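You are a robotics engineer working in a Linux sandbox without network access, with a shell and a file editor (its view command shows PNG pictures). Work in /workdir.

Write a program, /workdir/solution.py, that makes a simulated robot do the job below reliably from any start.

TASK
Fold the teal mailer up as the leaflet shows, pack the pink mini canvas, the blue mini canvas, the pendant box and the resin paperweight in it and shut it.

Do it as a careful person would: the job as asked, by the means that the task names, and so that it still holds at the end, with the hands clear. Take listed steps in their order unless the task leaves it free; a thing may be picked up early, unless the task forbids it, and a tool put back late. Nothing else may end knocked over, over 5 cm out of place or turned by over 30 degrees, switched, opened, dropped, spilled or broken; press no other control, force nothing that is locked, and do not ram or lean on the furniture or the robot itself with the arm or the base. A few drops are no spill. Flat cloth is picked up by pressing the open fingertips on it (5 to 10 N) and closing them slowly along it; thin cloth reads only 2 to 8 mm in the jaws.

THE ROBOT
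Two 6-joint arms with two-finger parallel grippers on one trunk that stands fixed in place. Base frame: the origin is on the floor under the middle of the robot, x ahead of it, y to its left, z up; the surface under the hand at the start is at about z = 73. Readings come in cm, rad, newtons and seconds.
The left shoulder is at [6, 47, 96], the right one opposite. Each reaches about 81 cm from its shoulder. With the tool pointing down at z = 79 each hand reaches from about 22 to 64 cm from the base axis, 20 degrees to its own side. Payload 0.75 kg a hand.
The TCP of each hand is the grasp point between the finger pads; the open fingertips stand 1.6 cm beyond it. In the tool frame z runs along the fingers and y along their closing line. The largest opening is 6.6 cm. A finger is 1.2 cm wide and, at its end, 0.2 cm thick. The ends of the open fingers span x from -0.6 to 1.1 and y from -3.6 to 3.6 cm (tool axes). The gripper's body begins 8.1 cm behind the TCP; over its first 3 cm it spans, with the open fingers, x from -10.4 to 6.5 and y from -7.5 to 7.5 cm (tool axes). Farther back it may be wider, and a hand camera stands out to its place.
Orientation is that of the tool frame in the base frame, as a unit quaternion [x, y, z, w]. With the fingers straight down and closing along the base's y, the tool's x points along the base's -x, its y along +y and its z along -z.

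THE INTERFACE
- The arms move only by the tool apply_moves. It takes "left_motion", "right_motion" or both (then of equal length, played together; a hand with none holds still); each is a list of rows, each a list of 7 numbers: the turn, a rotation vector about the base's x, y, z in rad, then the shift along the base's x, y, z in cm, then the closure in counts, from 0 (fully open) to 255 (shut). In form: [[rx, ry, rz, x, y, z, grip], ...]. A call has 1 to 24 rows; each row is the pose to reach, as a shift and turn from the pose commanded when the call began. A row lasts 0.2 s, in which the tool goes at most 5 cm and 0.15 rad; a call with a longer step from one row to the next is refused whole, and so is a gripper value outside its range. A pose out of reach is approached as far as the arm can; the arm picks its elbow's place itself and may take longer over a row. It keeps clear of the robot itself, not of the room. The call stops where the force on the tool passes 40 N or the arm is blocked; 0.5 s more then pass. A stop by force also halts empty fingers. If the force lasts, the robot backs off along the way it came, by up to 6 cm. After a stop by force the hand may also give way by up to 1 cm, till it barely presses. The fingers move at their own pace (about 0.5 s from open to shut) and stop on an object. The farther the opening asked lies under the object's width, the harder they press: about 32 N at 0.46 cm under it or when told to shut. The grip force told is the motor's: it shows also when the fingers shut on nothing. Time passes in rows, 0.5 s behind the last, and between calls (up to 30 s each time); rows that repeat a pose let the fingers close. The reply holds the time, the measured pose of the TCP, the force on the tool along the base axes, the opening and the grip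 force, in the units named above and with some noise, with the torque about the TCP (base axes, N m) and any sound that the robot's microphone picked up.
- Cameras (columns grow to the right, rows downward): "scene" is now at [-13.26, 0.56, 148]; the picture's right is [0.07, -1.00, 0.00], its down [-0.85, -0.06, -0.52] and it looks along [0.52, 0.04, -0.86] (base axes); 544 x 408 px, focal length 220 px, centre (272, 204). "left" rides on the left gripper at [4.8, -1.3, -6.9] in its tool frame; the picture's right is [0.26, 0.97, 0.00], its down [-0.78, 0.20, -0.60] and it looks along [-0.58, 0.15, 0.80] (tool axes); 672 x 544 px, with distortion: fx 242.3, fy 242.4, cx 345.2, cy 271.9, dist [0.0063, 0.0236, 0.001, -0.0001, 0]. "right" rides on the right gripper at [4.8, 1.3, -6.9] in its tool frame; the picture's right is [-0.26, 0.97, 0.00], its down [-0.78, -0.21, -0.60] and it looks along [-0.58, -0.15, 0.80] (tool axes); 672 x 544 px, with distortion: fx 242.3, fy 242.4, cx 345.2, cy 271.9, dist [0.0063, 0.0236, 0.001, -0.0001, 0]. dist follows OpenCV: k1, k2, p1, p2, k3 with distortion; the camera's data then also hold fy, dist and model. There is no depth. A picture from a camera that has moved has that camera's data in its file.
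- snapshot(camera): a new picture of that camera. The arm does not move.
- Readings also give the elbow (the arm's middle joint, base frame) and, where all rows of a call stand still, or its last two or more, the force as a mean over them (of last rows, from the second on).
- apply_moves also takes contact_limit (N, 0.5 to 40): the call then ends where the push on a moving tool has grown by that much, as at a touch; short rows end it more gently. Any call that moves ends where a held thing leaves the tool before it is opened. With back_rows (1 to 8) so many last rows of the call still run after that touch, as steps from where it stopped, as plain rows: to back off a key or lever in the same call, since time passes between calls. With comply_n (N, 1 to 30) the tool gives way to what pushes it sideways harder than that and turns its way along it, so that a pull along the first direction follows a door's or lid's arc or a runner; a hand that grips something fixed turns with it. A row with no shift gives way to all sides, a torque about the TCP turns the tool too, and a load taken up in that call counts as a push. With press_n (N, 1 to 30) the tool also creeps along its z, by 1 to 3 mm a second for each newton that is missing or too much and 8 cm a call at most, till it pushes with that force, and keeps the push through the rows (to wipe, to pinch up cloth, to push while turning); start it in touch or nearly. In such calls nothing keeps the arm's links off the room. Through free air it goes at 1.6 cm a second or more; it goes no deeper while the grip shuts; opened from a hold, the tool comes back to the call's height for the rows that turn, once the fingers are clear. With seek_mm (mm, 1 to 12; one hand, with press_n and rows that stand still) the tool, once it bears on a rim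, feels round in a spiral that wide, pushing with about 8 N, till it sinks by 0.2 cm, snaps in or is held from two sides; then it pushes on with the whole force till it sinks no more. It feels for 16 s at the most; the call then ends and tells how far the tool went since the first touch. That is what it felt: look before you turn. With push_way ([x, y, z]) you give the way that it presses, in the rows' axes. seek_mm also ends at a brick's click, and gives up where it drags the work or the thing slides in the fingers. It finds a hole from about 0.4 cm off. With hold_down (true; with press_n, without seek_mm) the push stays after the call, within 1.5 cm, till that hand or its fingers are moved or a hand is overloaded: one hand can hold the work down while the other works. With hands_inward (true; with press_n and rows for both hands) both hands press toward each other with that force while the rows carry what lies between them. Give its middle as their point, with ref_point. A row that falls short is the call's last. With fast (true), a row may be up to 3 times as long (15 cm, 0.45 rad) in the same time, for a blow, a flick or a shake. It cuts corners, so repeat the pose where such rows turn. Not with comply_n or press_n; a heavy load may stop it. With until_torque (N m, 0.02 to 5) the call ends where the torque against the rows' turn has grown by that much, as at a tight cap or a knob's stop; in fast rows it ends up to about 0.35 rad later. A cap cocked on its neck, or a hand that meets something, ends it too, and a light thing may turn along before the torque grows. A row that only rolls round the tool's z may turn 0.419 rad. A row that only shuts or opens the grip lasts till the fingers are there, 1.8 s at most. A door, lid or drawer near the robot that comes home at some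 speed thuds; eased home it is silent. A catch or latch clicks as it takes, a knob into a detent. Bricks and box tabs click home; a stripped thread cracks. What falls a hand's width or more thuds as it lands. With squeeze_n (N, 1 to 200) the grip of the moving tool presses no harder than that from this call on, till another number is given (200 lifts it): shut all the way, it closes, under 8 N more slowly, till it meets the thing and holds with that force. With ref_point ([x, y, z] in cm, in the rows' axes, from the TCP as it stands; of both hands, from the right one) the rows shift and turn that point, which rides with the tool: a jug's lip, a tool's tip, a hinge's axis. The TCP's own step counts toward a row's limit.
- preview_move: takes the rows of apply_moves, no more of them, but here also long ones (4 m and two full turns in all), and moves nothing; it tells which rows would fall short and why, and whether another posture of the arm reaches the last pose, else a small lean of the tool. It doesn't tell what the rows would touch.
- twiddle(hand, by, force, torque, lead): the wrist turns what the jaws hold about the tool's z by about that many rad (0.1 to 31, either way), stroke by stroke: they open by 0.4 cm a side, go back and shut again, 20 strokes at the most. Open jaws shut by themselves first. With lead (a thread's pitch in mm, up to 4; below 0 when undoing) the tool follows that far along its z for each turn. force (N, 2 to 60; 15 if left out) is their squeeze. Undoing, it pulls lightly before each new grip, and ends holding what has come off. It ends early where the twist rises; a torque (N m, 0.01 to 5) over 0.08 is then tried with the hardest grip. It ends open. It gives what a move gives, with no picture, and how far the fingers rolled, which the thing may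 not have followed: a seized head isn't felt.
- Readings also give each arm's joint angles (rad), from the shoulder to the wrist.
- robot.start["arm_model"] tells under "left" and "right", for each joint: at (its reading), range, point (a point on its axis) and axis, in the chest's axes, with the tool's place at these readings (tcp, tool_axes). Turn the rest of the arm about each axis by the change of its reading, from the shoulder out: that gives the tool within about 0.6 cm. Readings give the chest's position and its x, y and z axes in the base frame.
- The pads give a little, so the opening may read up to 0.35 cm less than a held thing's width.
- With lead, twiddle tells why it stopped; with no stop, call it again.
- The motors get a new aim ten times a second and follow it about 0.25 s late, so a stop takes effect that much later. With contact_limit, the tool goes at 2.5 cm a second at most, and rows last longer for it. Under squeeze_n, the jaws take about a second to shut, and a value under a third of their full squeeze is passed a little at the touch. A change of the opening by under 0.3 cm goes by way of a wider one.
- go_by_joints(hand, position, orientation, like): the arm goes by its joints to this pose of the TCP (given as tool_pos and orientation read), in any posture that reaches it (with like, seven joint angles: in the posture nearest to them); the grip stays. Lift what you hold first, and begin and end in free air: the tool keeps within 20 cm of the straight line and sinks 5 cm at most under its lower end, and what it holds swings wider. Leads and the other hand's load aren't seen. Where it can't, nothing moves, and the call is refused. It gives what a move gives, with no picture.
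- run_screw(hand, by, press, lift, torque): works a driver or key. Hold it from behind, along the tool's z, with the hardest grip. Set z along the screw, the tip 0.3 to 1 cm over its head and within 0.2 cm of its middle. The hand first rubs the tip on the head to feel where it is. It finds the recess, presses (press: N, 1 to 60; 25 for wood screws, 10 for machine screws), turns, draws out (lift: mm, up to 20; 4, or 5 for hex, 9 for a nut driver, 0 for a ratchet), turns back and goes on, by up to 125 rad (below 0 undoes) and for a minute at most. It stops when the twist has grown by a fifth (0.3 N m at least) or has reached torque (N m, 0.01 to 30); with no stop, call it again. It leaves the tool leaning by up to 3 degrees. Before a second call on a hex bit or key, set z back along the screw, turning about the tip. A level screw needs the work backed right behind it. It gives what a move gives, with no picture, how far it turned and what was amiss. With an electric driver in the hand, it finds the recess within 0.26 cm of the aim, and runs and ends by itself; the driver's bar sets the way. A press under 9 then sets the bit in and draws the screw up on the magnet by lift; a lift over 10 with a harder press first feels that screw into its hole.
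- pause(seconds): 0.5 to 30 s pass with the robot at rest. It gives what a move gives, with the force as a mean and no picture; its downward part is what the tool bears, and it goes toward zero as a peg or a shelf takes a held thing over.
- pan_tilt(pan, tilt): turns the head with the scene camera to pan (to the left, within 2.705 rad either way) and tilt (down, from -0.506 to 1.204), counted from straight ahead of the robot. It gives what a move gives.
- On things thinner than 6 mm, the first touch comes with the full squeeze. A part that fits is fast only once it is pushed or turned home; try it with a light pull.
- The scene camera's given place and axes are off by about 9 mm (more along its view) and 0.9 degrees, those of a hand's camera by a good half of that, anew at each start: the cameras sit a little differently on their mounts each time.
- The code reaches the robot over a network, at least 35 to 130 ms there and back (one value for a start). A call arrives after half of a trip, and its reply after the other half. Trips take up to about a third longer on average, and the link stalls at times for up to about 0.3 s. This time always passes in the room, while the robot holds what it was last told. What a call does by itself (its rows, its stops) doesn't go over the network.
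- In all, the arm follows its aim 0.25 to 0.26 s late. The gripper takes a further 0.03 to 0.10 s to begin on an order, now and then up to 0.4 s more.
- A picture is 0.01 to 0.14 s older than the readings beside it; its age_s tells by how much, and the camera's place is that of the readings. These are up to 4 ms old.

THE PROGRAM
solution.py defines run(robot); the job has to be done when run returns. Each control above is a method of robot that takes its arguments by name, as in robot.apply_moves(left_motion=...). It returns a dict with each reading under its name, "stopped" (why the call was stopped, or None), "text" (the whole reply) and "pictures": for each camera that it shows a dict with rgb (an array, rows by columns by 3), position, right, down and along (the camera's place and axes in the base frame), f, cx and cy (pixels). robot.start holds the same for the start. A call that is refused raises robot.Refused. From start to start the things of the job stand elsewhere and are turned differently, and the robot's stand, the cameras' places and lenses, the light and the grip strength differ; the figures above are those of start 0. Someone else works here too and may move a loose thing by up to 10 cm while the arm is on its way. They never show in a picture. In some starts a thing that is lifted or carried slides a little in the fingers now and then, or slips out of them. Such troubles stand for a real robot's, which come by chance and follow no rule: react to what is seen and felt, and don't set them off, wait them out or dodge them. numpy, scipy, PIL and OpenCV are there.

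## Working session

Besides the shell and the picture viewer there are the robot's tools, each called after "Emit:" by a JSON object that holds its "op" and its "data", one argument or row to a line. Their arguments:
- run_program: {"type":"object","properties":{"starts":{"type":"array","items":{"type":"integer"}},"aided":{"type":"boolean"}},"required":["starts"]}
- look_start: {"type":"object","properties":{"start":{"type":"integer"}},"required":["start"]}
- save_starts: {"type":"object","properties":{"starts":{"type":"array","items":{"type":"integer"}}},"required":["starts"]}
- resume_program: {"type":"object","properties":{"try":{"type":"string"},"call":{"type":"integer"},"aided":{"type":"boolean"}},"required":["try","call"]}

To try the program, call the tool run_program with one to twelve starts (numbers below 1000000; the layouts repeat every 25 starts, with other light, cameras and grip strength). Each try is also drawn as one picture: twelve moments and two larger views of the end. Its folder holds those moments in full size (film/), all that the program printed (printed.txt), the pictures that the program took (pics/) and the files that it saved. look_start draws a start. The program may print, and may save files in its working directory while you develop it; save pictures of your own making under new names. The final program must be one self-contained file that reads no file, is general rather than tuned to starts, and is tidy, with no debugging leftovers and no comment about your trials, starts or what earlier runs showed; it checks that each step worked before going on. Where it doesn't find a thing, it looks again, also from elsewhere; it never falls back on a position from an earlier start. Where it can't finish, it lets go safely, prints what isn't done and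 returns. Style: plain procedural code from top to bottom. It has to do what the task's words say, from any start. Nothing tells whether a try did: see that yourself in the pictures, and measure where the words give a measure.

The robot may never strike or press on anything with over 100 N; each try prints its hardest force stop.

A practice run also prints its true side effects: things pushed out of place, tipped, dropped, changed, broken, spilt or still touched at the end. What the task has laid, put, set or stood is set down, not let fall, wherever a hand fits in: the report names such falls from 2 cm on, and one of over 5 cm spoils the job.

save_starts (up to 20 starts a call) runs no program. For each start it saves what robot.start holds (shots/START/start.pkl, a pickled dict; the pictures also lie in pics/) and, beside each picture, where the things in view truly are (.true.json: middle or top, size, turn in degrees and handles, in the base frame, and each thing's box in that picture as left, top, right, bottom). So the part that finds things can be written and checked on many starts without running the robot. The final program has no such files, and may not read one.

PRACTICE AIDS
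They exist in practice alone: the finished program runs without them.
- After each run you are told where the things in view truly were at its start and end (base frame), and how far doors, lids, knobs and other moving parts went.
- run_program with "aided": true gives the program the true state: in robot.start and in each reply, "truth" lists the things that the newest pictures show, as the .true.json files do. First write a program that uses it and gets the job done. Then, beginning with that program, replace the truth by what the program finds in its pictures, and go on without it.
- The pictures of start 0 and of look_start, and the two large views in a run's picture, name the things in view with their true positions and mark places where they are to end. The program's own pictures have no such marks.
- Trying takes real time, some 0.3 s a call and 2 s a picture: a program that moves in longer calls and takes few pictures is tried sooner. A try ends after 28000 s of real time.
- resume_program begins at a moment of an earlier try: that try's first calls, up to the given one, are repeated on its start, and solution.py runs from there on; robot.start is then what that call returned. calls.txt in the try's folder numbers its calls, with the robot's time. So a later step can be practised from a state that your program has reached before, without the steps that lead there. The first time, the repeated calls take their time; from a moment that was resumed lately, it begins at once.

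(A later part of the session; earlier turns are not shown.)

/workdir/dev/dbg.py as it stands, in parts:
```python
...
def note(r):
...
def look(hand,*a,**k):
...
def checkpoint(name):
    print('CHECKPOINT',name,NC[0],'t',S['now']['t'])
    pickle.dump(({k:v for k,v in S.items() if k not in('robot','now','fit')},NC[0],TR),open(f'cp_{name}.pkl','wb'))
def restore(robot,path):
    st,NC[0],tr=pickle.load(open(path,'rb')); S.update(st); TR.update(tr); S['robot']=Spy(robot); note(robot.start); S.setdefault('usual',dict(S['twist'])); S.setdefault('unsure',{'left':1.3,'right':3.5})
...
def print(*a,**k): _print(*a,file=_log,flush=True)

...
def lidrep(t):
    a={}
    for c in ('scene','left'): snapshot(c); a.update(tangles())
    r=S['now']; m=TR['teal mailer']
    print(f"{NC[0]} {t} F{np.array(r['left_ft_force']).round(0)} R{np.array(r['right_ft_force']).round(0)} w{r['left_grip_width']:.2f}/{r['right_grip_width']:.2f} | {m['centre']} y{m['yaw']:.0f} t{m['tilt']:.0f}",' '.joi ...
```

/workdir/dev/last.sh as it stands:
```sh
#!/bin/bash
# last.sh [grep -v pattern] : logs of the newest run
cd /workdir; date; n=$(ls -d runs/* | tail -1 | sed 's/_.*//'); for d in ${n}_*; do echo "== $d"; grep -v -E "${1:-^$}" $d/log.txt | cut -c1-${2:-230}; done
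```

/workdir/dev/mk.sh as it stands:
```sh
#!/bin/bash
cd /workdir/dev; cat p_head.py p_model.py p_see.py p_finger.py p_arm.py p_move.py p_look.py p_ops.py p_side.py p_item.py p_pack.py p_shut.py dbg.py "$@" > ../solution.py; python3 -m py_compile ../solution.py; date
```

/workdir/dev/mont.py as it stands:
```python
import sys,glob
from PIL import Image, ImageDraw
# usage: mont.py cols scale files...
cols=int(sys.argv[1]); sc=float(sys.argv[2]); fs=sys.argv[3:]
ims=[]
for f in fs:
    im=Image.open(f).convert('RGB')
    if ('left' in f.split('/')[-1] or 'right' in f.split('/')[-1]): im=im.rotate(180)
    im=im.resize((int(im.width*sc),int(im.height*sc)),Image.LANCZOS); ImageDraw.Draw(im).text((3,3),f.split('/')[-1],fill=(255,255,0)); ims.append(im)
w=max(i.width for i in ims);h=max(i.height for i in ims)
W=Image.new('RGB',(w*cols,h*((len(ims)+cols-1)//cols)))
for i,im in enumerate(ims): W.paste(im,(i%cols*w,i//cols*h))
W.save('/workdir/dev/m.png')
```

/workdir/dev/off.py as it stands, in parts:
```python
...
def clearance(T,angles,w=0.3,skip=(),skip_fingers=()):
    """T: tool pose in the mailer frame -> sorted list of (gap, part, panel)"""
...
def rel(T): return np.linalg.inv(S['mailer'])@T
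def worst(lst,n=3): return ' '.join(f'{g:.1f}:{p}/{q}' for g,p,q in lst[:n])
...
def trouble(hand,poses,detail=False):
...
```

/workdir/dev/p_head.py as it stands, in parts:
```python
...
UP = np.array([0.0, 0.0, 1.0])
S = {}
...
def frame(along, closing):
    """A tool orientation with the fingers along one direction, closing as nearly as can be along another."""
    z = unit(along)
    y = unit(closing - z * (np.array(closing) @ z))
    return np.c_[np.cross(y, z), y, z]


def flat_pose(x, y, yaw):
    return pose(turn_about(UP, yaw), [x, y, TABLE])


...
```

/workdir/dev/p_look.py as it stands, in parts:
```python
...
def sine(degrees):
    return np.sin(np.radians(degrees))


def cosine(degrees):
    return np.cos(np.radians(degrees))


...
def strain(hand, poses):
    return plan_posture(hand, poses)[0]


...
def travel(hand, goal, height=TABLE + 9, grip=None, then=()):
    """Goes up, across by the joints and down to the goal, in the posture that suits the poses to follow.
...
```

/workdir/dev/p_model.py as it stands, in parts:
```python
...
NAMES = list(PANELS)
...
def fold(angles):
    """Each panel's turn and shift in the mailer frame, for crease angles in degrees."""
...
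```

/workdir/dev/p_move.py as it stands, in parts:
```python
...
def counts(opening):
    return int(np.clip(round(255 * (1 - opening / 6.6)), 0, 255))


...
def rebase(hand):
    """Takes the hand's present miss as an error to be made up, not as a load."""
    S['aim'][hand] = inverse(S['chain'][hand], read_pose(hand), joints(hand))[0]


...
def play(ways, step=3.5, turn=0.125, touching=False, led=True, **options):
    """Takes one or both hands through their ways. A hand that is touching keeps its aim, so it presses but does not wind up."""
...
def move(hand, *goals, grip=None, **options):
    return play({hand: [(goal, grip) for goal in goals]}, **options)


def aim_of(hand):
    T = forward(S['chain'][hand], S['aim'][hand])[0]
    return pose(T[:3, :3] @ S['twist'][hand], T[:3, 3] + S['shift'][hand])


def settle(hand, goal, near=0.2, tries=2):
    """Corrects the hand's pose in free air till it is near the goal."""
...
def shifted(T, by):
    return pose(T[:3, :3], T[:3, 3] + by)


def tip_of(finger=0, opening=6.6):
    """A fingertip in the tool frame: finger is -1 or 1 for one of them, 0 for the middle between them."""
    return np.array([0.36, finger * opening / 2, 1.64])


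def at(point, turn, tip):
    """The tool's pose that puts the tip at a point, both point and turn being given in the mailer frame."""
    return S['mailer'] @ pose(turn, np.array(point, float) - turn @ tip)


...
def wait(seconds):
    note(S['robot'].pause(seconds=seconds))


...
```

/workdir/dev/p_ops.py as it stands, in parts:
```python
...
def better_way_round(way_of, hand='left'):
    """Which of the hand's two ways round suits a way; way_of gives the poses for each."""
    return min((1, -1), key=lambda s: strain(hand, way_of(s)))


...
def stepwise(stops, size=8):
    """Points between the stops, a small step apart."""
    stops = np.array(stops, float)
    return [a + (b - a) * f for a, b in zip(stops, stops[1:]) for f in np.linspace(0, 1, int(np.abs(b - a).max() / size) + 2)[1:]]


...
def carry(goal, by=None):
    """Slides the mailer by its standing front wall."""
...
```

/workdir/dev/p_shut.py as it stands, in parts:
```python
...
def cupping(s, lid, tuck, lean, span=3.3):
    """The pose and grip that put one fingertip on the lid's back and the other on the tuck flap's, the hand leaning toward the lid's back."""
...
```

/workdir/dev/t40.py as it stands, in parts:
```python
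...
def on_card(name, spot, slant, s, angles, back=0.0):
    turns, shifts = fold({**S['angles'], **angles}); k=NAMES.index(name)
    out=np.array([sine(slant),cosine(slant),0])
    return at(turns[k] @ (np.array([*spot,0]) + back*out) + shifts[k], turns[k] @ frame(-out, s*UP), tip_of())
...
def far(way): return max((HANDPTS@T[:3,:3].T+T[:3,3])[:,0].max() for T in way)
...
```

```bash
cd /workdir/dev; cat > t41.py <<'E'
exec(open('t40.py').read().split("if __name__")[0])
S['angles'].update(wingL=84,wingR=84)
def tuck_way(slant,s):
    sp=(slant/15,25.7); S['angles']['lid']=0
    return [on_card('tuck',sp,slant,s,{'tuck':0},6)]+[on_card('tuck',sp,slant,s,{'tuck':a}) for a in (0,40,80,115,58)]+[on_card('tuck',sp,slant,s,{'tuck':58},6)]
def cup_way(s):
    w=[cupping(s,*a)[0] for a in ((0,50,20),(0,80,28),(10,105,38),(40,105,42),(76,105,42))]; S['angles']['lid']=0
    return [shifted(w[0],5*UP)]+w
if __name__=='__main__':
    S['mailer']=flat_pose(45,35,-90)
    for slant in (0,30,45,55):
        for s in (1,-1):
            print(slant,s,[worst(clearance(rel(on_card('tuck',(slant/15,25.7),slant,s,{'tuck':a})),{**S['angles'],'tuck':a},skip_fingers=('tuck',)),1) for a in (0,60,90,105,115)])
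    def job(c):
        S['mailer']=flat_pose(*c)
        b=min((trouble('left',w)+max(0,far(w)-60),0,s) for s in (1,-1) for w in [cup_way(s)])
        a=min((trouble('left',w)+max(0,far(w)-60),sl,s) for sl in (-45,-22,0,22,45) for s in (1,-1) for w in [tuck_way(sl,s)])
        return c,[a,b]
    C=list(itertools.product((38,42,46,50),(26,32,38,44),range(-180,180,20)))
    with mp.Pool() as p: R=p.map(job,C)
    for i,side in enumerate(('tuck','cup')):
        print(side); [print(c,'%.2f'%r[i][0],r[i][1:]) for c,r in sorted(R,key=lambda x:x[1][i][0])[:16]]
    print('both'); [print(c,['%.2f %d %d'%q for q in r]) for c,r in sorted(R,key=lambda x:max(x[1][0][0],x[1][1][0]))[:30]]
E
time OMP_NUM_THREADS=1 OPENBLAS_NUM_THREADS=1 python3 t41.py
```

```text
0 1 ['2.4:f+/lid', '2.3:box/front', '2.3:box/front', '1.4:rail/front', '0.8:rail/front']
0 -1 ['2.4:f+/lid', '2.3:box/front', '2.3:box/front', '1.4:rail/front', '0.8:rail/front']
30 1 ['2.2:f+/lid', '2.2:f+/lid', '2.2:f+/lid', '1.4:rail/front', '0.0:rail/innerR']
30 -1 ['2.2:f+/lid', '2.1:f-/lid', '2.1:f+/lid', '1.4:rail/front', '0.0:rail/innerR']
45 1 ['2.1:f+/lid', '2.1:f+/lid', '1.1:f+/wingR', '0.3:f+/wingR', '0.0:f+/wingR']
45 -1 ['2.1:f+/lid', '2.0:f+/lid', '0.9:f-/wingR', '0.1:f-/wingR', '0.0:f-/wingR']
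55 1 ['2.0:f+/lid', '2.0:f+/lid', '0.0:f+/wingR', '0.0:f+/wingR', '0.0:f+/wingR']
55 -1 ['2.0:f+/lid', '2.0:f+/lid', '0.0:f-/wingR', '0.0:f-/wingR', '0.0:f-/wingR']
tuck
(38, 44, 160) 0.14 (22, 1)
(38, 38, 0) 0.14 (-22, -1)
(38, 32, 140) 0.14 (22, 1)
(42, 44, 160) 0.14 (22, 1)
(42, 32, 140) 0.14 (22, 1)
(46, 32, 140) 0.14 (22, 1)
(50, 26, 20) 0.14 (-45, -1)
(46, 38, 20) 0.14 (-45, -1)
(38, 44, -180) 0.15 (0, 1)
(50, 26, 120) 0.15 (45, 1)
(50, 32, 120) 0.15 (45, 1)
(46, 26, 120) 0.15 (45, 1)
(50, 44, 140) 0.15 (45, 1)
(50, 32, 20) 0.15 (-45, -1)
(42, 26, 120) 0.15 (45, 1)
(46, 44, 160) 0.15 (22, 1)
cup
(38, 26, 60) 0.05 (0, 1)
(42, 32, 60) 0.06 (0, -1)
(42, 26, 60) 0.06 (0, 1)
(46, 26, 0) 0.06 (0, -1)
(42, 26, 20) 0.06 (0, -1)
(42, 26, -20) 0.06 (0, -1)
(46, 32, 0) 0.06 (0, -1)
(42, 26, 100) 0.06 (0, 1)
(46, 44, 0) 0.06 (0, -1)
(46, 38, 0) 0.06 (0, -1)
(42, 26, 140) 0.06 (0, 1)
(46, 26, -180) 0.07 (0, 1)
(42, 32, 80) 0.07 (0, 1)
(42, 26, 0) 0.07 (0, -1)
(42, 32, -20) 0.07 (0, -1)
(46, 44, -180) 0.07 (0, 1)
both
(38, 44, 160) ['0.14 22 1', '0.07 0 1']
(38, 38, 0) ['0.14 -22 -1', '0.07 0 -1']
(38, 32, 140) ['0.14 22 1', '0.07 0 1']
(42, 44, 160) ['0.14 22 1', '0.07 0 1']
(42, 32, 140) ['0.14 22 1', '0.07 0 1']
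(38, 44, -180) ['0.15 0 1', '0.07 0 1']
(42, 26, 120) ['0.15 45 1', '0.07 0 1']
(46, 44, 160) ['0.15 22 1', '0.12 0 1']
(42, 38, 0) ['0.15 -22 -1', '0.07 0 -1']
(42, 38, -20) ['0.15 0 -1', '0.07 0 -1']
(46, 38, 0) ['0.15 -22 -1', '0.06 0 -1']
(38, 26, -40) ['0.15 0 -1', '0.07 0 -1']
(46, 26, 0) ['0.15 -45 -1', '0.06 0 -1']
(38, 44, 0) ['0.15 -22 -1', '0.07 0 -1']
(38, 38, 160) ['0.15 22 1', '0.07 0 1']
(46, 32, 20) ['0.15 -45 -1', '0.15 0 -1']
(38, 32, 160) ['0.16 0 1', '0.07 0 1']
(38, 44, -40) ['0.16 22 -1', '0.09 0 -1']
(42, 26, 140) ['0.16 22 1', '0.06 0 1']
(42, 26, -20) ['0.16 -22 -1', '0.06 0 -1']
(46, 38, 20) ['0.14 -45 -1', '0.16 0 -1']
(38, 44, -20) ['0.16 0 -1', '0.08 0 -1']
(38, 38, -160) ['0.16 -22 1', '0.09 0 1']
(42, 44, 0) ['0.16 -22 -1', '0.07 0 -1']
(38, 26, 140) ['0.16 22 1', '0.07 0 1']
(42, 38, 160) ['0.16 22 1', '0.07 0 1']
(38, 38, -180) ['0.16 0 1', '0.08 0 1']
(42, 26, 160) ['0.16 0 1', '0.07 0 1']
(38, 26, -180) ['0.16 -22 1', '0.08 0 1']
(42, 26, -40) ['0.16 0 -1', '0.07 0 -1']
real	1m16.736s
user	2m29.271s
sys	0m0.139s
```

```bash
cd /workdir/dev; cat > p_shut.py <<'E'


# ---------------------------------------------------------------- the wings, the tuck flap and the lid
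def on_card(name, spot, slant, s, angle, back=0.0):
    """The tool's pose with its tips at a spot of a panel that is folded by this angle. The fingers come from the blank's lid end, slanted toward its x."""
    turns, shifts = fold({**S['angles'], name: angle})
    k, out = NAMES.index(name), np.array([sine(slant), cosine(slant), 0])
    return at(turns[k] @ (np.array([*spot, 0]) + back * out) + shifts[k], turns[k] @ frame(-out, s * UP), tip_of())


def crease_flap(name, spot, slants, peak, rest, seconds):
    """Pinches a flap of the lid, bends it to the peak, holds it there and eases it back. Gives the angle at which it stays, or None."""
    def way(s, slant):
        return [on_card(name, spot, slant, s, a) for a in np.linspace(S['angles'].get(name, 0), peak, 5)]

    def poised(back):
        return on_card(name, spot, slant, s, S['angles'].get(name, 0), back)

    s, slant = min([(s, slant) for s in (1, -1) for slant in slants], key=lambda c: strain('left', way(*c)))
    print(name, s, slant, strain('left', way(s, slant)))
    if not (travel('left', poised(7), grip=0, then=way(s, slant)) and look('left', {name: 8, 'lid': 3}, 2)):
        return None
    move('left', poised(4), poised(0), grip=counts(4.5))
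    settle('left', poised(0))
    move('left', *[poised(0)] * 3, grip=255, squeeze_n=200, touching=True)
    lidrep('pinched')
    start = S['angles'].get(name, 0)
    for a, b in ((start, 50), (50, 100), (100, peak)):
        move('left', *[shifted(on_card(name, spot, slant, s, c[0]), -0.3 * UP) for c in stepwise([[a], [b]])], touching=True, turn=0.09)
        lidrep('at %d' % b)
    wait(seconds)
    move('left', *[on_card(name, spot, slant, s, c[0]) for c in stepwise([[peak], [rest]])], touching=True, turn=0.09)
    S['angles'][name] = rest
    move('left', aim_of('left'), aim_of('left'), grip=counts(4.0), touching=True)
    rebase('left')
    move('left', poised(7))
    lidrep('left')
    return S['angles'][name] if look('left', {name: 20, 'lid': 8}, 2) else None


def on_lid(point, turn, tip):
    """The tool's pose that puts a tip at a point, both point and turn being given as on the flat blank and riding with the lid."""
    turns, shifts = fold(S['angles'])
    k = NAMES.index('lid')
    return at(turns[k] @ point + shifts[k], turns[k] @ turn, tip)


def cupping(s, lid, tuck, lean, span=3.3):
    """The pose and grip that put one fingertip on the lid's back and the other on the tuck flap's, the hand leaning toward the lid's back."""
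    S['angles'].update(lid=lid)
    crease, normal = np.array([0, 23.15, 0]), np.array([0, -sine(tuck), cosine(tuck)])
    tip = crease + span * np.array([0, cosine(tuck), sine(tuck)]) - 0.14 * normal
    along, closing = np.array([0, -cosine(lean), sine(lean)]), np.array([0, sine(lean), cosine(lean)])
    opening = np.clip((tip[2] + 0.14) / closing[2], 0, 6.6)
    return on_lid(tip, frame(along, s * closing), tip_of(s, opening)), counts(opening)
E
cat > l3.py <<'E'
def run(robot):
    restore(robot,'/workdir/runs/076_start14/cp_paperweight.pkl')
    S['angles'].update(back=85,front=87,lid=0); note(S['robot'].pan_tilt(pan=0.5,tilt=1.0))
    print(carry(flat_pose(46,31,-138))); S['angles'].update(back=85,front=87,lid=0); checkpoint('stationR')
    print(crease_flap('wingR',(11.4,18.6),[58],150,86,24)); checkpoint('wingR')
    print(carry(flat_pose(46,31,-78))); S['angles'].update(back=85,front=87); checkpoint('stationL')
    print(crease_flap('wingL',(-11.4,18.6),[-58],150,86,24)); checkpoint('wingL')
    print(carry(flat_pose(43,33,-28))); S['angles'].update(back=85,front=87); checkpoint('stationT')
    print(crease_flap('tuck',(0,25.7),[0,15,-15],112,56,0.5)); checkpoint('tuck')
E
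./mk.sh l3.py
```

```text
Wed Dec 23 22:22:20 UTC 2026
```

Emit:
{"op": "resume_program", "data": {
  "try": "076_start14",
  "call": 512,
  "aided": true
}}

```text
start 14: the program ran to its end; ended at 953 s after 99 calls; force stops 0; side effects: blue mini canvas was let fall 3 cm into its place; picture: runs/078_start14/film.png
truly, at the start (base frame, cm): teal mailer middle [38.6, 31.0, 73.1], turned -27.0 degrees; pink mini canvas middle [28.1, -7.0, 74.9], turned -15.0 degrees; teal mailer inside top [38.8, 31.3, 73.3], turned -27.0 degrees; blue mini canvas middle [36.0, -9.1, 74.9], turned -22.0 degrees; pendant box middle [31.6, 3.4, 75.0], turned -25.0 degrees; resin paperweight middle [39.5, 1.3, 75.0], turned -19.0 degrees; order board middle [33.8, -2.6, 73.5], turned -19.0 degrees; teal mailer left outer wall middle [27.3, 36.8, 73.1], turned to -0.0 degrees (shut 90.0, open 0.0); teal mailer back wall middle [42.6, 38.8, 73.1], turned to -0.0 degrees (shut 90.0, open 0.0); teal mailer front wall middle [34.6, 23.2, 73.1], turned to 0.0 degrees (shut 90.0, open 0.0); teal mailer left wall top middle [24.4, 38.3, 73.1], turned to -0.0 degrees (shut 90.0, open 0.0); teal mailer left back ear middle [31.8, 44.2, 73.1], turned to 0.0 degrees (shut 90.0, open 0.0); teal mailer left front ear middle [23.9, 28.8, 73.1], turned to -0.0 degrees (shut 90.0, open 0.0); teal mailer left inner wall middle [21.6, 39.7, 73.1], turned to 0.0 degrees (shut 90.0, open 0.0); teal mailer right outer wall middle [50.0, 25.2, 73.1], turned to -0.0 degrees (shut 90.0, open 0.0); teal mailer lid middle [46.6, 46.5, 73.1], turned to -0.0 degrees (shut 90.0, open 0.0)
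truly, at the end (base frame, cm): teal mailer middle [43.7, 35.5, 73.1], turned -26.0 degrees; pink mini canvas middle [40.5, 36.1, 74.1], turned 154.0 degrees; teal mailer inside top [43.9, 35.8, 73.3], turned -26.0 degrees; blue mini canvas middle [28.9, 16.0, 74.3], turned -31.0 degrees; pendant box middle [31.6, 3.4, 75.0], turned -25.0 degrees; resin paperweight middle [39.5, 1.3, 75.0], turned -19.0 degrees; teal mailer tuck flap middle [46.1, 40.3, 92.0], turned to 53.8 degrees (shut 90.0, open 0.0); teal mailer lid middle [46.8, 41.6, 84.7], turned to 1.0 degrees (shut 90.0, open 0.0); teal mailer right lid wing middle [54.8, 35.7, 84.9], turned to 58.2 degrees (shut 90.0, open 0.0); teal mailer left lid wing middle [37.1, 46.5, 84.8], turned to -0.8 degrees (shut 90.0, open 0.0); teal mailer right wall top middle [52.3, 31.3, 79.0], turned to 83.1 degrees (shut 90.0, open 0.0); teal mailer left wall top middle [35.2, 39.7, 79.0], turned to 81.7 degrees (shut 90.0, open 0.0); teal mailer front wall middle [41.1, 30.0, 76.0], turned to 86.7 degrees (shut 90.0, open 0.0); teal mailer back wall middle [46.5, 41.0, 76.1], turned to 84.8 degrees (shut 90.0, open 0.0); teal mailer right inner wall middle [51.9, 31.4, 76.2], turned to 96.2 degrees (shut 90.0, open 0.0); teal mailer right front ear middle [50.7, 28.2, 76.1], turned to 89.5 degrees (shut 90.0, open 0.0)
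truly, parts that move: teal mailer left outer wall turns from 90 (shut) to 0 (open) degrees: -0 at the start, -0 to 89.5 on the way, 89.5 at the end; teal mailer back wall turns from 90 (shut) to 0 (open) degrees: -0 at the start, -0 to 84.8 on the way, 84.8 at the end; teal mailer front wall turns from 90 (shut) to 0 (open) degrees: 0 at the start, 0 to 86.7 on the way, 86.7 at the end; teal mailer left wall top turns from 90 (shut) to 0 (open) degrees: -0 at the start, -0 to 81.7 on the way, 81.7 at the end; teal mailer left back ear turns from 90 (shut) to 0 (open) degrees: 0 at the start, 0 to 89.5 on the way, 89.5 at the end; teal mailer left front ear turns from 90 (shut) to 0 (open) degrees: -0 at the start, -0 to 89.5 on the way, 89.5 at the end; teal mailer left inner wall turns from 90 (shut) to 0 (open) degrees: 0 at the start, 0 to 97.5 on the way, 97.5 at the end; teal mailer right outer wall turns from 90 (shut) to 0 (open) degrees: -0 at the start, -0 to 89.5 on the way, 89.5 at the end
```

```bash
/workdir/dev/last.sh '^$' 220
```

```text
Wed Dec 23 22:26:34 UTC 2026
== runs/078_start14
516 look0 l ok 133/194 err [ 0.19 -0.32] -0.8 front=86(87) tw[ 2.5 -1.2 -0. ] sh[-0.  -0.  -0.1] 0.2s
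520 taken l [-2.4 -6.1  3.1] F[3. 2. 8.] w0.2 | [45.3, 35.9, 73.3] y-65 t2 back=85 fearL=90 front=87 innerL=98 innerR=96 outerL=90 outerR=90 topL=82 topR=83
525 look1 l ok 91/175 err [-0.02 -0.07] -1.1 front=93(87) tw[-1.9 -3.  -0.1] sh[-0.   0.   0.1] 0.2s
True
CHECKPOINT stationR 525 t 794.2
wingR 1 58 0.44131700858240913
  joints 527 left [  66.   32.    0.   64.  127. -105.  -77.] -> [  66.   32.    0.   65.  127. -104.  -77.] t 796.2 800.7
529 look2 l ok 132/277 err [-0.11 -0.72] -2.2 lid=0(-0) wingR=0(-0) tw[-1.6  3.1  2.6] sh[ 0.   0.  -0.7] 0.2s
534 pinched F[ 2. -1. -7.] R[0. 0. 0.] w0.20/6.60 | [46.1, 30.7, 73.3] y-136 t1 back=84.8 front=86.6 lid=0.4 tuck=0.1 wingL=-0.9 wingR=-0.1
537 at 50 F[  4. -10.  -6.] R[ 0. -0.  0.] w0.20/6.60 | [49.9, 29.2, 73.6] y-156 t3 back=84.8 front=86.6 lid=2.9 tuck=0.1 wingL=-0.9 wingR=28.2
540 at 100 F[-8.  2.  3.] R[ 1.  0. -1.] w0.20/6.60 | [51.6, 27.9, 73.9] y-165 t4 back=84.8 front=86.6 lid=4.6 tuck=0.1 wingL=-0.9 wingR=68.1
543 at 150 F[-12.   3.   4.] R[-1. -0. -0.] w0.20/6.60 | [51.3, 26.7, 74.2] y-166 t6 back=84.8 front=86.6 lid=4.5 tuck=0.1 wingL=-0.8 wingR=118.3
549 left F[ 9. -5. -5.] R[-0.  0.  1.] w3.99/6.60 | [51.8, 27.5, 73.1] y-167 t0 back=84.8 front=86.6 lid=0.6 tuck=0.1 wingL=-0.8 wingR=58.2
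550 look3 l FAIL 30/165 err [-5.61  2.48] 29.8 wingR=90(58) lid=-15(1) tw[ 0.8  0.8 -2. ] sh[ 0.   0.  -0.2] 0.3s
None
CHECKPOINT wingR 550 t 848.4
  joints 552 left [  14.    6.    0.   85.    4.   90. -120.] -> [  15.    6.    0.   86.    3.   89. -119.] t 850.4 854.5
554 look4 l FAIL 3/168 err [-5.61  2.48] 29.8 front=87(87) tw[0.2 0.  0.4] sh[-0.  0. -0.] 0.2s
False
CHECKPOINT stationL 554 t 856.3
wingL -1 -58 12.363780623093874
556 look5 l ok 132/246 err [ 0.05 -0.58] 3.1 lid=0(1) wingL=1(-1) tw[-2.5 -4.1  0. ] sh[-0.1  0.   0.4] 0.2s
562 pinched F[ 3. -1. -5.] R[-0. -0.  0.] w0.00/6.60 | [51.8, 27.5, 73.1] y-167 t0 back=84.8 front=86.6 lid=0.6 tuck=0.1 wingL=-0.8 wingR=58.2
565 at 50 F[-14.   1.   0.] R[ 1. -1.  1.] w0.00/6.60 | [51.8, 27.5, 73.1] y-167 t0 back=84.8 front=86.6 lid=0.6 tuck=0.1 wingL=-0.8 wingR=58.2
   TEXT 566 ['left hand out of reach, approached as far as the arm can: row 10 (row 10: the arm is stretched; short by 0.7 cm and 0.105 rad)']
568 at 100 F[ 5. -2. -5.] R[0. 0. 1.] w0.00/6.60 | [51.8, 27.5, 73.1] y-167 t0 back=84.8 front=86.6 lid=0.6 tuck=0.1 wingL=-0.8 wingR=58.2
   TEXT 569 ["left hand out of reach, approached as far as the arm can: row 18 (row 18: the arm can't take that pose from this posture; short by 0.9 cm and 0.035 rad)"]
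571 at 150 F[11. -3. -8.] R[ 0. -0.  1.] w0.00/6.60 | [51.8, 27.5, 73.1] y-167 t0 back=84.8 front=86.6 lid=0.6 tuck=0.1 wingL=-0.8 wingR=58.2
   TEXT 573 ["left hand out of reach, approached as far as the arm can: row 1 (row 1: the arm can't take that pose from this posture; short by 1.8 cm and 0.07 rad)"]
577 left F[-17.  -0.   1.] R[0. 0. 0.] w3.99/6.60 | [51.8, 27.5, 73.1] y-167 t0 back=84.8 front=86.6 lid=0.6 tuck=0.1 wingL=-0.8 wingR=58.2
578 look6 l FAIL 34/106 err [ 0.05 -0.58] 3.1 wingL=73(-1) lid=-15(1) tw[-0.5 -1.1 -0.2] sh[ 0.  -0.   0.1] 0.2s
None
CHECKPOINT wingL 578 t 910.6
581 look7 l ok 42/116 err [ 0.2  -0.34] 0.3 front=86(87) tw[-0.2 -1.  -0.2] sh[-0.  -0.   0.2] 0.2s
584 taken l [-2.5 -6.1  2.9] F[14. -3. -1.] w0.2 | [52.1, 27.3, 73.3] y-165 t1 back=85 bearL=90 fearL=90 fearR=90 front=86 innerL=98 innerR=96 outerL=90 topL=82 topR=83
589 look8 l ok 67/169 err [ 0.23 -0.14] -1.1 front=92(87) tw[ 2.8 -0.1 -0. ] sh[-0.  -0.  -0.1] 0.2s
True
CHECKPOINT stationT 589 t 931.2
tuck -1 0 0.15465127471830908
591 look9 l ok 58/128 err [0.76 0.72] -0.2 lid=1(0) tuck=0(0) tw[ 1.4 -1.8  0.2] sh[-0. -0.  0.] 0.2s
595 pinched F[-14.   1.   0.] R[-0.  0. -1.] w0.20/6.60 | [43.3, 33.5, 73.3] y-28 t1 back=84.8 lid=-0.5 tuck=0.3 wingL=-0.8 wingR=58.2
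598 at 50 F[ 5. -3. 11.] R[ 0. -0.  1.] w0.20/6.60 | [43.5, 34.4, 73.5] y-27 t4 back=84.8 front=86.7 lid=4.1 tuck=50.1 wingL=-0.8 wingR=58.2
601 at 100 F[-8.  5.  8.] R[ 0.  0. -0.] w0.20/6.60 | [43.1, 35.0, 73.6] y-27 t4 back=84.8 front=86.7 lid=4.0 tuck=101.0 wingL=-0.8 wingR=58.2
604 at 112 F[-8.  4.  8.] R[-0.  1.  0.] w0.23/6.60 | [43.2, 35.3, 73.5] y-27 t3 back=84.8 front=86.7 lid=3.7 tuck=112.1 wingL=-0.8 wingR=58.2
610 left F[ 0.  2. -8.] R[ 0. -1.  0.] w3.99/6.60 | [43.7, 35.5, 73.1] y-26 t0 back=84.8 front=86.7 lid=1.0 tuck=53.8 wingL=-0.8 wingR=58.2
611 look10 l FAIL 64/201 err [ 0.36 -1.38] -2.2 lid=-2(1) tuck=58(54) tw[1.  0.9 1.2] sh[-0.   0.  -0.1] 0.2s
None
CHECKPOINT tuck 611 t 953.2
```

```bash
cd /workdir/dev
python3 - <<'E'
s=open('p_shut.py').read()
s=s.replace("def crease_flap(name, spot, slants, peak, rest, seconds):","def crease_flap(name, spot, slants, peak, rest, seconds, squeeze):")
s=s.replace("move('left', *[poised(0)] * 3, grip=255, squeeze_n=200, touching=True)","move('left', *[poised(0)] * 6, grip=255, squeeze_n=squeeze, touching=True)")
s=s.replace("shifted(on_card(name, spot, slant, s, c[0]), -0.3 * UP)","shifted(on_card(name, spot, slant, s, c[0]), -np.interp(c[0], (0, 40, 150), (0, 0.3, 1.3 if squeeze < 20 else 0.5)) * UP)")
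s=s.replace("move('left', aim_of('left'), aim_of('left'), grip=counts(4.0), touching=True)","move('left', aim_of('left'), aim_of('left'), grip=counts(4.0), squeeze_n=200, touching=True)")
open('p_shut.py','w').write(s)
E
cat > l4.py <<'E'
CHEAT=True
def shut_lid():
    def way(s):
        return [cupping(s,*a) for a in ((0,50,20),(0,80,28),(10,105,38),(40,105,42),(76,105,42))]
    s=better_way_round(lambda s:[w[0] for w in way(s)])
    tuck=S['angles']['tuck']
    first,grip=cupping(s,0,tuck-8,20)
    travel('left',shifted(first,-5*first[:3,2]),grip=0,then=[w[0] for w in way(s)]); S['angles']['lid']=0
    look('left',{'tuck':8,'lid':3},1.5); checkpoint('poised')
    tuck=S['angles']['tuck']; first,grip=cupping(s,S['angles']['lid'],tuck-8,20)
    move('left',shifted(first,-2*first[:3,2]),grip=grip); settle('left',shifted(first,-2*first[:3,2]))
    stops=[(0,tuck-8,20),(0,80,28),(10,103,38),(40,103,42),(62,103,42),(72,103,42),(82,100,42)]
    for i,(a,b) in enumerate(zip(stops,stops[1:])):
        play({'left':[cupping(s,*c) for c in [a]+stepwise([a,b],5)]},touching=True,step=1.2,turn=0.07)
        lidrep('cup %s'%(b,)); checkpoint('cup%d'%i)
def run(robot):
    restore(robot,'/workdir/runs/078_start14/cp_stationR.pkl')
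    print(crease_flap('wingR',(11.4,18.6),[58],152,86,24,7)); checkpoint('wingR')
    print(carry(flat_pose(46,31,-78))); S['angles'].update(back=85,front=87); checkpoint('stationL')
    print(crease_flap('wingL',(-11.4,18.6),[-58],152,86,24,7)); checkpoint('wingL')
    print(carry(flat_pose(43,33,-28))); S['angles'].update(back=85,front=87); checkpoint('stationT')
    print(crease_flap('tuck',(0,25.7),[0,15,-15],112,56,0.5,200)); checkpoint('tuck')
    shut_lid()
E
./mk.sh l4.py
```

```text
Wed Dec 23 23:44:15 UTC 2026
```

Emit:
{"op": "resume_program", "data": {
  "try": "078_start14",
  "call": 525,
  "aided": true
}}

```text
start 14: the program ran to its end; ended at 1023 s after 127 calls; force stops 0; side effects: mailer flap is still touched; blue mini canvas was let fall 3 cm into its place; picture: runs/079_start14/film.png
truly, at the start (base frame, cm): teal mailer middle [38.6, 31.0, 73.1], turned -27.0 degrees; pink mini canvas middle [28.1, -7.0, 74.9], turned -15.0 degrees; teal mailer inside top [38.8, 31.3, 73.3], turned -27.0 degrees; blue mini canvas middle [36.0, -9.1, 74.9], turned -22.0 degrees; pendant box middle [31.6, 3.4, 75.0], turned -25.0 degrees; resin paperweight middle [39.5, 1.3, 75.0], turned -19.0 degrees; order board middle [33.8, -2.6, 73.5], turned -19.0 degrees; teal mailer left outer wall middle [27.3, 36.8, 73.1], turned to -0.0 degrees (shut 90.0, open 0.0); teal mailer back wall middle [42.6, 38.8, 73.1], turned to -0.0 degrees (shut 90.0, open 0.0); teal mailer front wall middle [34.6, 23.2, 73.1], turned to 0.0 degrees (shut 90.0, open 0.0); teal mailer left wall top middle [24.4, 38.3, 73.1], turned to -0.0 degrees (shut 90.0, open 0.0); teal mailer left back ear middle [31.8, 44.2, 73.1], turned to 0.0 degrees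 (shut 90.0, open 0.0); teal mailer left front ear middle [23.9, 28.8, 73.1], turned to -0.0 degrees (shut 90.0, open 0.0); teal mailer left inner wall middle [21.6, 39.7, 73.1], turned to 0.0 degrees (shut 90.0, open 0.0); teal mailer right outer wall middle [50.0, 25.2, 73.1], turned to -0.0 degrees (shut 90.0, open 0.0); teal mailer lid middle [46.6, 46.5, 73.1], turned to -0.0 degrees (shut 90.0, open 0.0)
truly, at the end (base frame, cm): blue mini canvas middle [28.9, 16.0, 74.3], turned -31.0 degrees; pendant box middle [31.6, 3.4, 75.0], turned -25.0 degrees; resin paperweight middle [39.5, 1.3, 75.0], turned -19.0 degrees; teal mailer tuck flap middle [40.3, 30.2, 78.8], turned to 58.2 degrees (shut 90.0, open 0.0); teal mailer front wall middle [40.6, 30.8, 76.0], turned to 85.5 degrees (shut 90.0, open 0.0); teal mailer lid middle [43.6, 36.7, 79.8], turned to 83.9 degrees (shut 90.0, open 0.0); teal mailer right lid wing middle [53.1, 31.9, 80.8], turned to -26.0 degrees (shut 90.0, open 0.0); teal mailer right outer wall middle [52.1, 31.7, 76.1], turned to 89.4 degrees (shut 90.0, open 0.0); teal mailer left lid wing middle [34.0, 41.6, 80.4], turned to -16.2 degrees (shut 90.0, open 0.0); teal mailer left outer wall middle [34.6, 40.7, 76.1], turned to 89.5 degrees (shut 90.0, open 0.0); order board middle [33.8, -2.6, 73.5], turned -19.0 degrees; mailer leaflet middle [78.1, 28.9, 86.3], turned -91.0 degrees; purple poured coaster middle [46.5, -50.5, 73.4], turned -86.0 degrees
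truly, parts that move: teal mailer left outer wall turns from 90 (shut) to 0 (open) degrees: -0 at the start, -0 to 89.5 on the way, 89.5 at the end; teal mailer back wall turns from 90 (shut) to 0 (open) degrees: -0 at the start, -0 to 88.5 on the way, 87.1 at the end; teal mailer front wall turns from 90 (shut) to 0 (open) degrees: 0 at the start, 0 to 86.7 on the way, 85.5 at the end; teal mailer left wall top turns from 90 (shut) to 0 (open) degrees: -0 at the start, -0 to 87 on the way, 87 at the end; teal mailer left back ear turns from 90 (shut) to 0 (open) degrees: 0 at the start, 0 to 89.5 on the way, 89.5 at the end; teal mailer left front ear turns from 90 (shut) to 0 (open) degrees: -0 at the start, -0 to 89.5 on the way, 89.5 at the end; teal mailer left inner wall turns from 90 (shut) to 0 (open) degrees: 0 at the start, 0 to 97.5 on the way, 97.5 at the end; teal mailer right outer wall turns from 90 (shut) to 0 (open) degrees: -0 at the start, -0 to 89.5 on the way, 89.4 at the end
```

```bash
/workdir/dev/last.sh '^$' 220
```

```text
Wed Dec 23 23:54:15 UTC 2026
== runs/079_start14
wingR 1 58 0.44448333381862754
  joints 527 left [  66.   32.    0.   64.  127. -105.  -77.] -> [  66.   33.    0.   64.  127. -104.  -77.] t 796.1 800.5
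529 look0 l ok 131/175 err [-0.12 -0.56] -0.9 lid=0(-0) wingR=0(-0) tw[-0.9  3.6  1.9] sh[ 0.   0.  -0.3] 0.2s
534 pinched F[ 4. -6. -6.] R[ 0.  0. -0.] w2.11/6.60 | [46.3, 30.7, 73.1] y-135 t0 back=84.8 front=86.6 lid=-0.4 tuck=0.1 wingL=-0.9 wingR=-0.1
537 at 50 F[ 4. -9. -7.] R[-0.  0. -0.] w0.30/6.60 | [52.4, 28.2, 73.4] y-171 t1 back=84.8 front=86.6 lid=1.6 tuck=0.1 wingL=-0.9 wingR=8.5
540 at 100 F[-9.  3.  5.] R[-0. -0.  0.] w0.33/6.60 | [56.7, 19.3, 73.4] y140 t1 back=84.8 front=86.6 lid=4.5 tuck=0.1 wingL=-0.9 wingR=7.7
543 at 152 F[-13.   3.   4.] R[-0.  0.  0.] w0.33/6.60 | [52.1, 10.0, 73.3] y89 t2 back=84.9 front=86.6 lid=6.6 tuck=0.1 wingL=-0.9 wingR=9.7
549 left F[10. -5. -6.] R[ 0. -1.  0.] w4.06/6.60 | [55.6, 16.9, 73.1] y130 t0 back=85.0 front=86.6 lid=0.4 tuck=0.1 wingL=-0.8 wingR=0.2
550 look1 l FAIL 13/163 err [-9.42 13.24] 94.1 wingR=63(0) lid=-3(0) tw[ 0.6  0.5 -1.8] sh[ 0.  0. -0.] 0.3s
0.2
CHECKPOINT wingR 551 t 848.1
  joints 553 left [ 26.  51.   0.  19.   1. 113. 159.] -> [ 26.  51.   0.  20.   0. 112. 158.] t 850.2 854.0
   TEXT 554 ['left hand out of reach, approached as far as the arm can: row 1 (row 1: the arm is stretched; short by 1.2 cm and 0.0 rad)']
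555 look2 l ok 81/134 err [ 0.37 -0.19] 1.5 front=86(87) tw[-2.  -0.9  0.2] sh[-0.  0. -0.] 0.2s
559 taken l [-3.1 -6.3 14.6] F[-8.  4.  1.] w0.0 | [55.6, 16.9, 73.1] y130 t0 back=85 fearR=90 front=87 innerR=96 outerR=90 topR=83
567 look3 l FAIL 0/92 err [-9.6 14.1] 152.0 front=87(87) tw[0. 0. 0.] sh[0. 0. 0.] 0.0s
True
CHECKPOINT stationL 568 t 886.2
wingL 1 -58 28.477118923373986
   TEXT 569 ['left hand out of reach, approached as far as the arm can: row 19 (row 19: joint 5 at its end (1 is at the shoulder); short by 0.3 cm and 0.035 rad)']
  joints 571 left [ 41.  60.   0.  21.  -1. 118.  11.] -> [ 41.  61.   0.  20.  -1. 119.  11.] t 892.1 893.9
573 look4 l ok 128/132 err [-0.24 -0.22] 1.9 lid=-2(-2) wingL=-2(-1) tw[ 3.5 -1.1  1.5] sh[0.  0.  0.1] 0.2s
579 pinched F[-10.  11.   3.] R[0. 0. 0.] w0.30/6.60 | [54.0, 16.5, 73.7] y138 t5 back=84.9 front=86.6 lid=2.5 tuck=6.2 wingL=-0.8 wingR=0.2
582 at 50 F[-13.   8.   3.] R[-0. -0. -1.] w0.40/6.60 | [50.5, 20.0, 74.1] y172 t6 back=85.3 front=86.6 lid=12.5 tuck=5.0 wingL=-0.8 wingR=0.2
585 at 100 F[3. 1. 8.] R[ 0.  0. -0.] w0.26/6.60 | [48.0, 13.5, 77.2] y-136 t24 back=87.8 front=86.6 lid=9.9 tuck=5.5 wingL=-0.8 wingR=0.2
588 at 152 F[-4.  1. -7.] R[ 0. -0.  0.] w0.26/6.60 | [28.8, 14.9, 92.7] y-78 t58 back=87.8 front=86.5 lid=4.3 tuck=0.6 wingL=-0.8 wingR=0.2
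595 left F[-21.   7.  -3.] R[0. 1. 0.] w4.06/6.60 | [46.9, 19.6, 73.1] y-142 t0 back=87.7 front=86.5 lid=8.5 tuck=0.6 wingL=-0.8 wingR=0.2
596 look5 l FAIL 23/179 err [ 8.46 -2.92] -86.1 wingL=102(-1) lid=-4(8) tw[ 1.  -0.2  0.5] sh[0.  0.  0.1] 0.3s
-0.8
CHECKPOINT wingL 597 t 956.8
600 look6 l ok 79/140 err [ 0.09 -0.04] -1.5 front=84(86) tw[-1.1 -2.1 -0.3] sh[ 0.  -0.   0.3] 0.1s
602 taken l [-2.4 -6.2  3. ] F[-12.   7.   7.] w0.2 | [46.7, 19.9, 73.2] y-143 t1 back=88 fearL=90 fearR=90 front=86 innerL=98 innerR=96 outerL=90 outerR=90 topL=82 topR=83
607 look7 l ok 68/146 err [ 0.35 -0.22] -1.5 front=90(86) tw[ 1.8 -0.5 -0. ] sh[-0.  0. -0.] 0.2s
True
CHECKPOINT stationT 607 t 977.0
tuck -1 -15 0.2588457292361229
609 look8 l ok 92/153 err [ 1.21 -2.43] -0.5 lid=10(7) tuck=-1(1) tw[ 4.2 -3.5 -1.3] sh[-0.   0.   0.7] 0.2s
614 pinched F[12. -4. -1.] R[-0.  1.  0.] w0.20/6.60 | [43.0, 32.4, 73.3] y-27 t1 back=87.7 lid=8.5 tuck=0.3 wingL=-0.8 wingR=0.2
617 at 50 F[-8.  8.  3.] R[-1.  0. -0.] w0.23/6.60 | [43.5, 35.3, 73.2] y-26 t0 back=87.8 front=86.5 lid=24.2 tuck=34.7 wingL=-0.8 wingR=0.2
620 at 100 F[-7.  4. 12.] R[-0.  0.  1.] w0.23/6.60 | [43.9, 36.0, 73.3] y-27 t2 back=87.9 front=86.5 lid=26.2 tuck=83.3 wingL=-0.8 wingR=0.2
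623 at 112 F[-11.  -1.  26.] R[ 1. -1.  0.] w0.20/6.60 | [45.5, 38.5, 74.6] y-26 t15 back=87.9 front=86.5 lid=26.1 tuck=83.5 wingL=-0.8 wingR=0.2
629 left F[ 1.  2. -8.] R[-0.  0.  1.] w3.99/6.60 | [43.7, 35.5, 73.1] y-27 t0 back=88.3 front=85.5 lid=13.7 tuck=42.6 wingL=-0.8 wingR=0.2
630 look9 l ok 103/143 err [ 0.68 -1.85] -3.0 lid=16(14) tuck=42(43) tw[1.9 0.9 1.4] sh[-0.  -0.  -0.1] 0.2s
42.16167103906124
CHECKPOINT tuck 630 t 1000.0
632 look10 l ok 131/140 err [-0.99 -1.37] -0.8 lid=10(11) tuck=41(42) tw[ 3.9 -0.7  0.7] sh[ 0. -0.  0.] 0.1s
CHECKPOINT poised 632 t 1005.9
637 cup (0, 80, 28) F[2. 0. 5.] R[ 0. -0.  0.] w3.83/6.60 | [43.8, 35.5, 73.1] y-26 t0 back=88.3 front=85.5 lid=12.6 tuck=42.9 wingL=-0.8 wingR=0.2
CHECKPOINT cup0 637 t 1012.2
640 cup (10, 103, 38) F[ 6. -1.  8.] R[0. 1. 0.] w4.32/6.60 | [43.8, 35.5, 73.1] y-26 t0 back=88.3 front=85.5 lid=23.6 tuck=63.5 wingL=-0.8 wingR=0.2
CHECKPOINT cup1 640 t 1014.1
643 cup (40, 103, 42) F[12. -3. -1.] R[-1.  0.  1.] w4.55/6.60 | [43.7, 35.6, 73.1] y-26 t0 back=88.5 front=85.4 lid=49.2 tuck=57.8 wingL=-3.4 wingR=-2.5
CHECKPOINT cup2 643 t 1017.0
646 cup (62, 103, 42) F[ 2. -1.  6.] R[ 1.  0. -0.] w4.55/6.60 | [43.4, 36.0, 73.1] y-27 t0 back=87.5 front=85.4 lid=70.7 tuck=58.0 wingL=-12.6 wingR=-15.2
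CHECKPOINT cup3 646 t 1020.0
649 cup (72, 103, 42) F[-8.  8.  5.] R[ 0.  1. -1.] w4.55/6.60 | [43.4, 36.0, 73.1] y-27 t0 back=87.2 front=85.4 lid=79.6 tuck=58.1 wingL=-15.0 wingR=-21.8
CHECKPOINT cup4 649 t 1021.6
652 cup (82, 100, 42) F[-10.   5.  14.] R[ 1. -0. -0.] w4.46/6.60 | [43.4, 36.0, 73.1] y-27 t0 back=87.1 front=85.5 lid=83.9 tuck=58.2 wingL=-16.2 wingR=-26.0
CHECKPOINT cup5 652 t 1023.3
```

```bash
cd /workdir/dev; R=../runs/079_start14/pics; F=$(ls $R/*_left.png | tail -7 | head -6); echo $F; python3 mont.py 3 0.62 $F
```

```text
../runs/079_start14/pics/689_left.png ../runs/079_start14/pics/694_left.png ../runs/079_start14/pics/697_left.png ../runs/079_start14/pics/700_left.png ../runs/079_start14/pics/703_left.png ../runs/079_start14/pics/706_left.png
```

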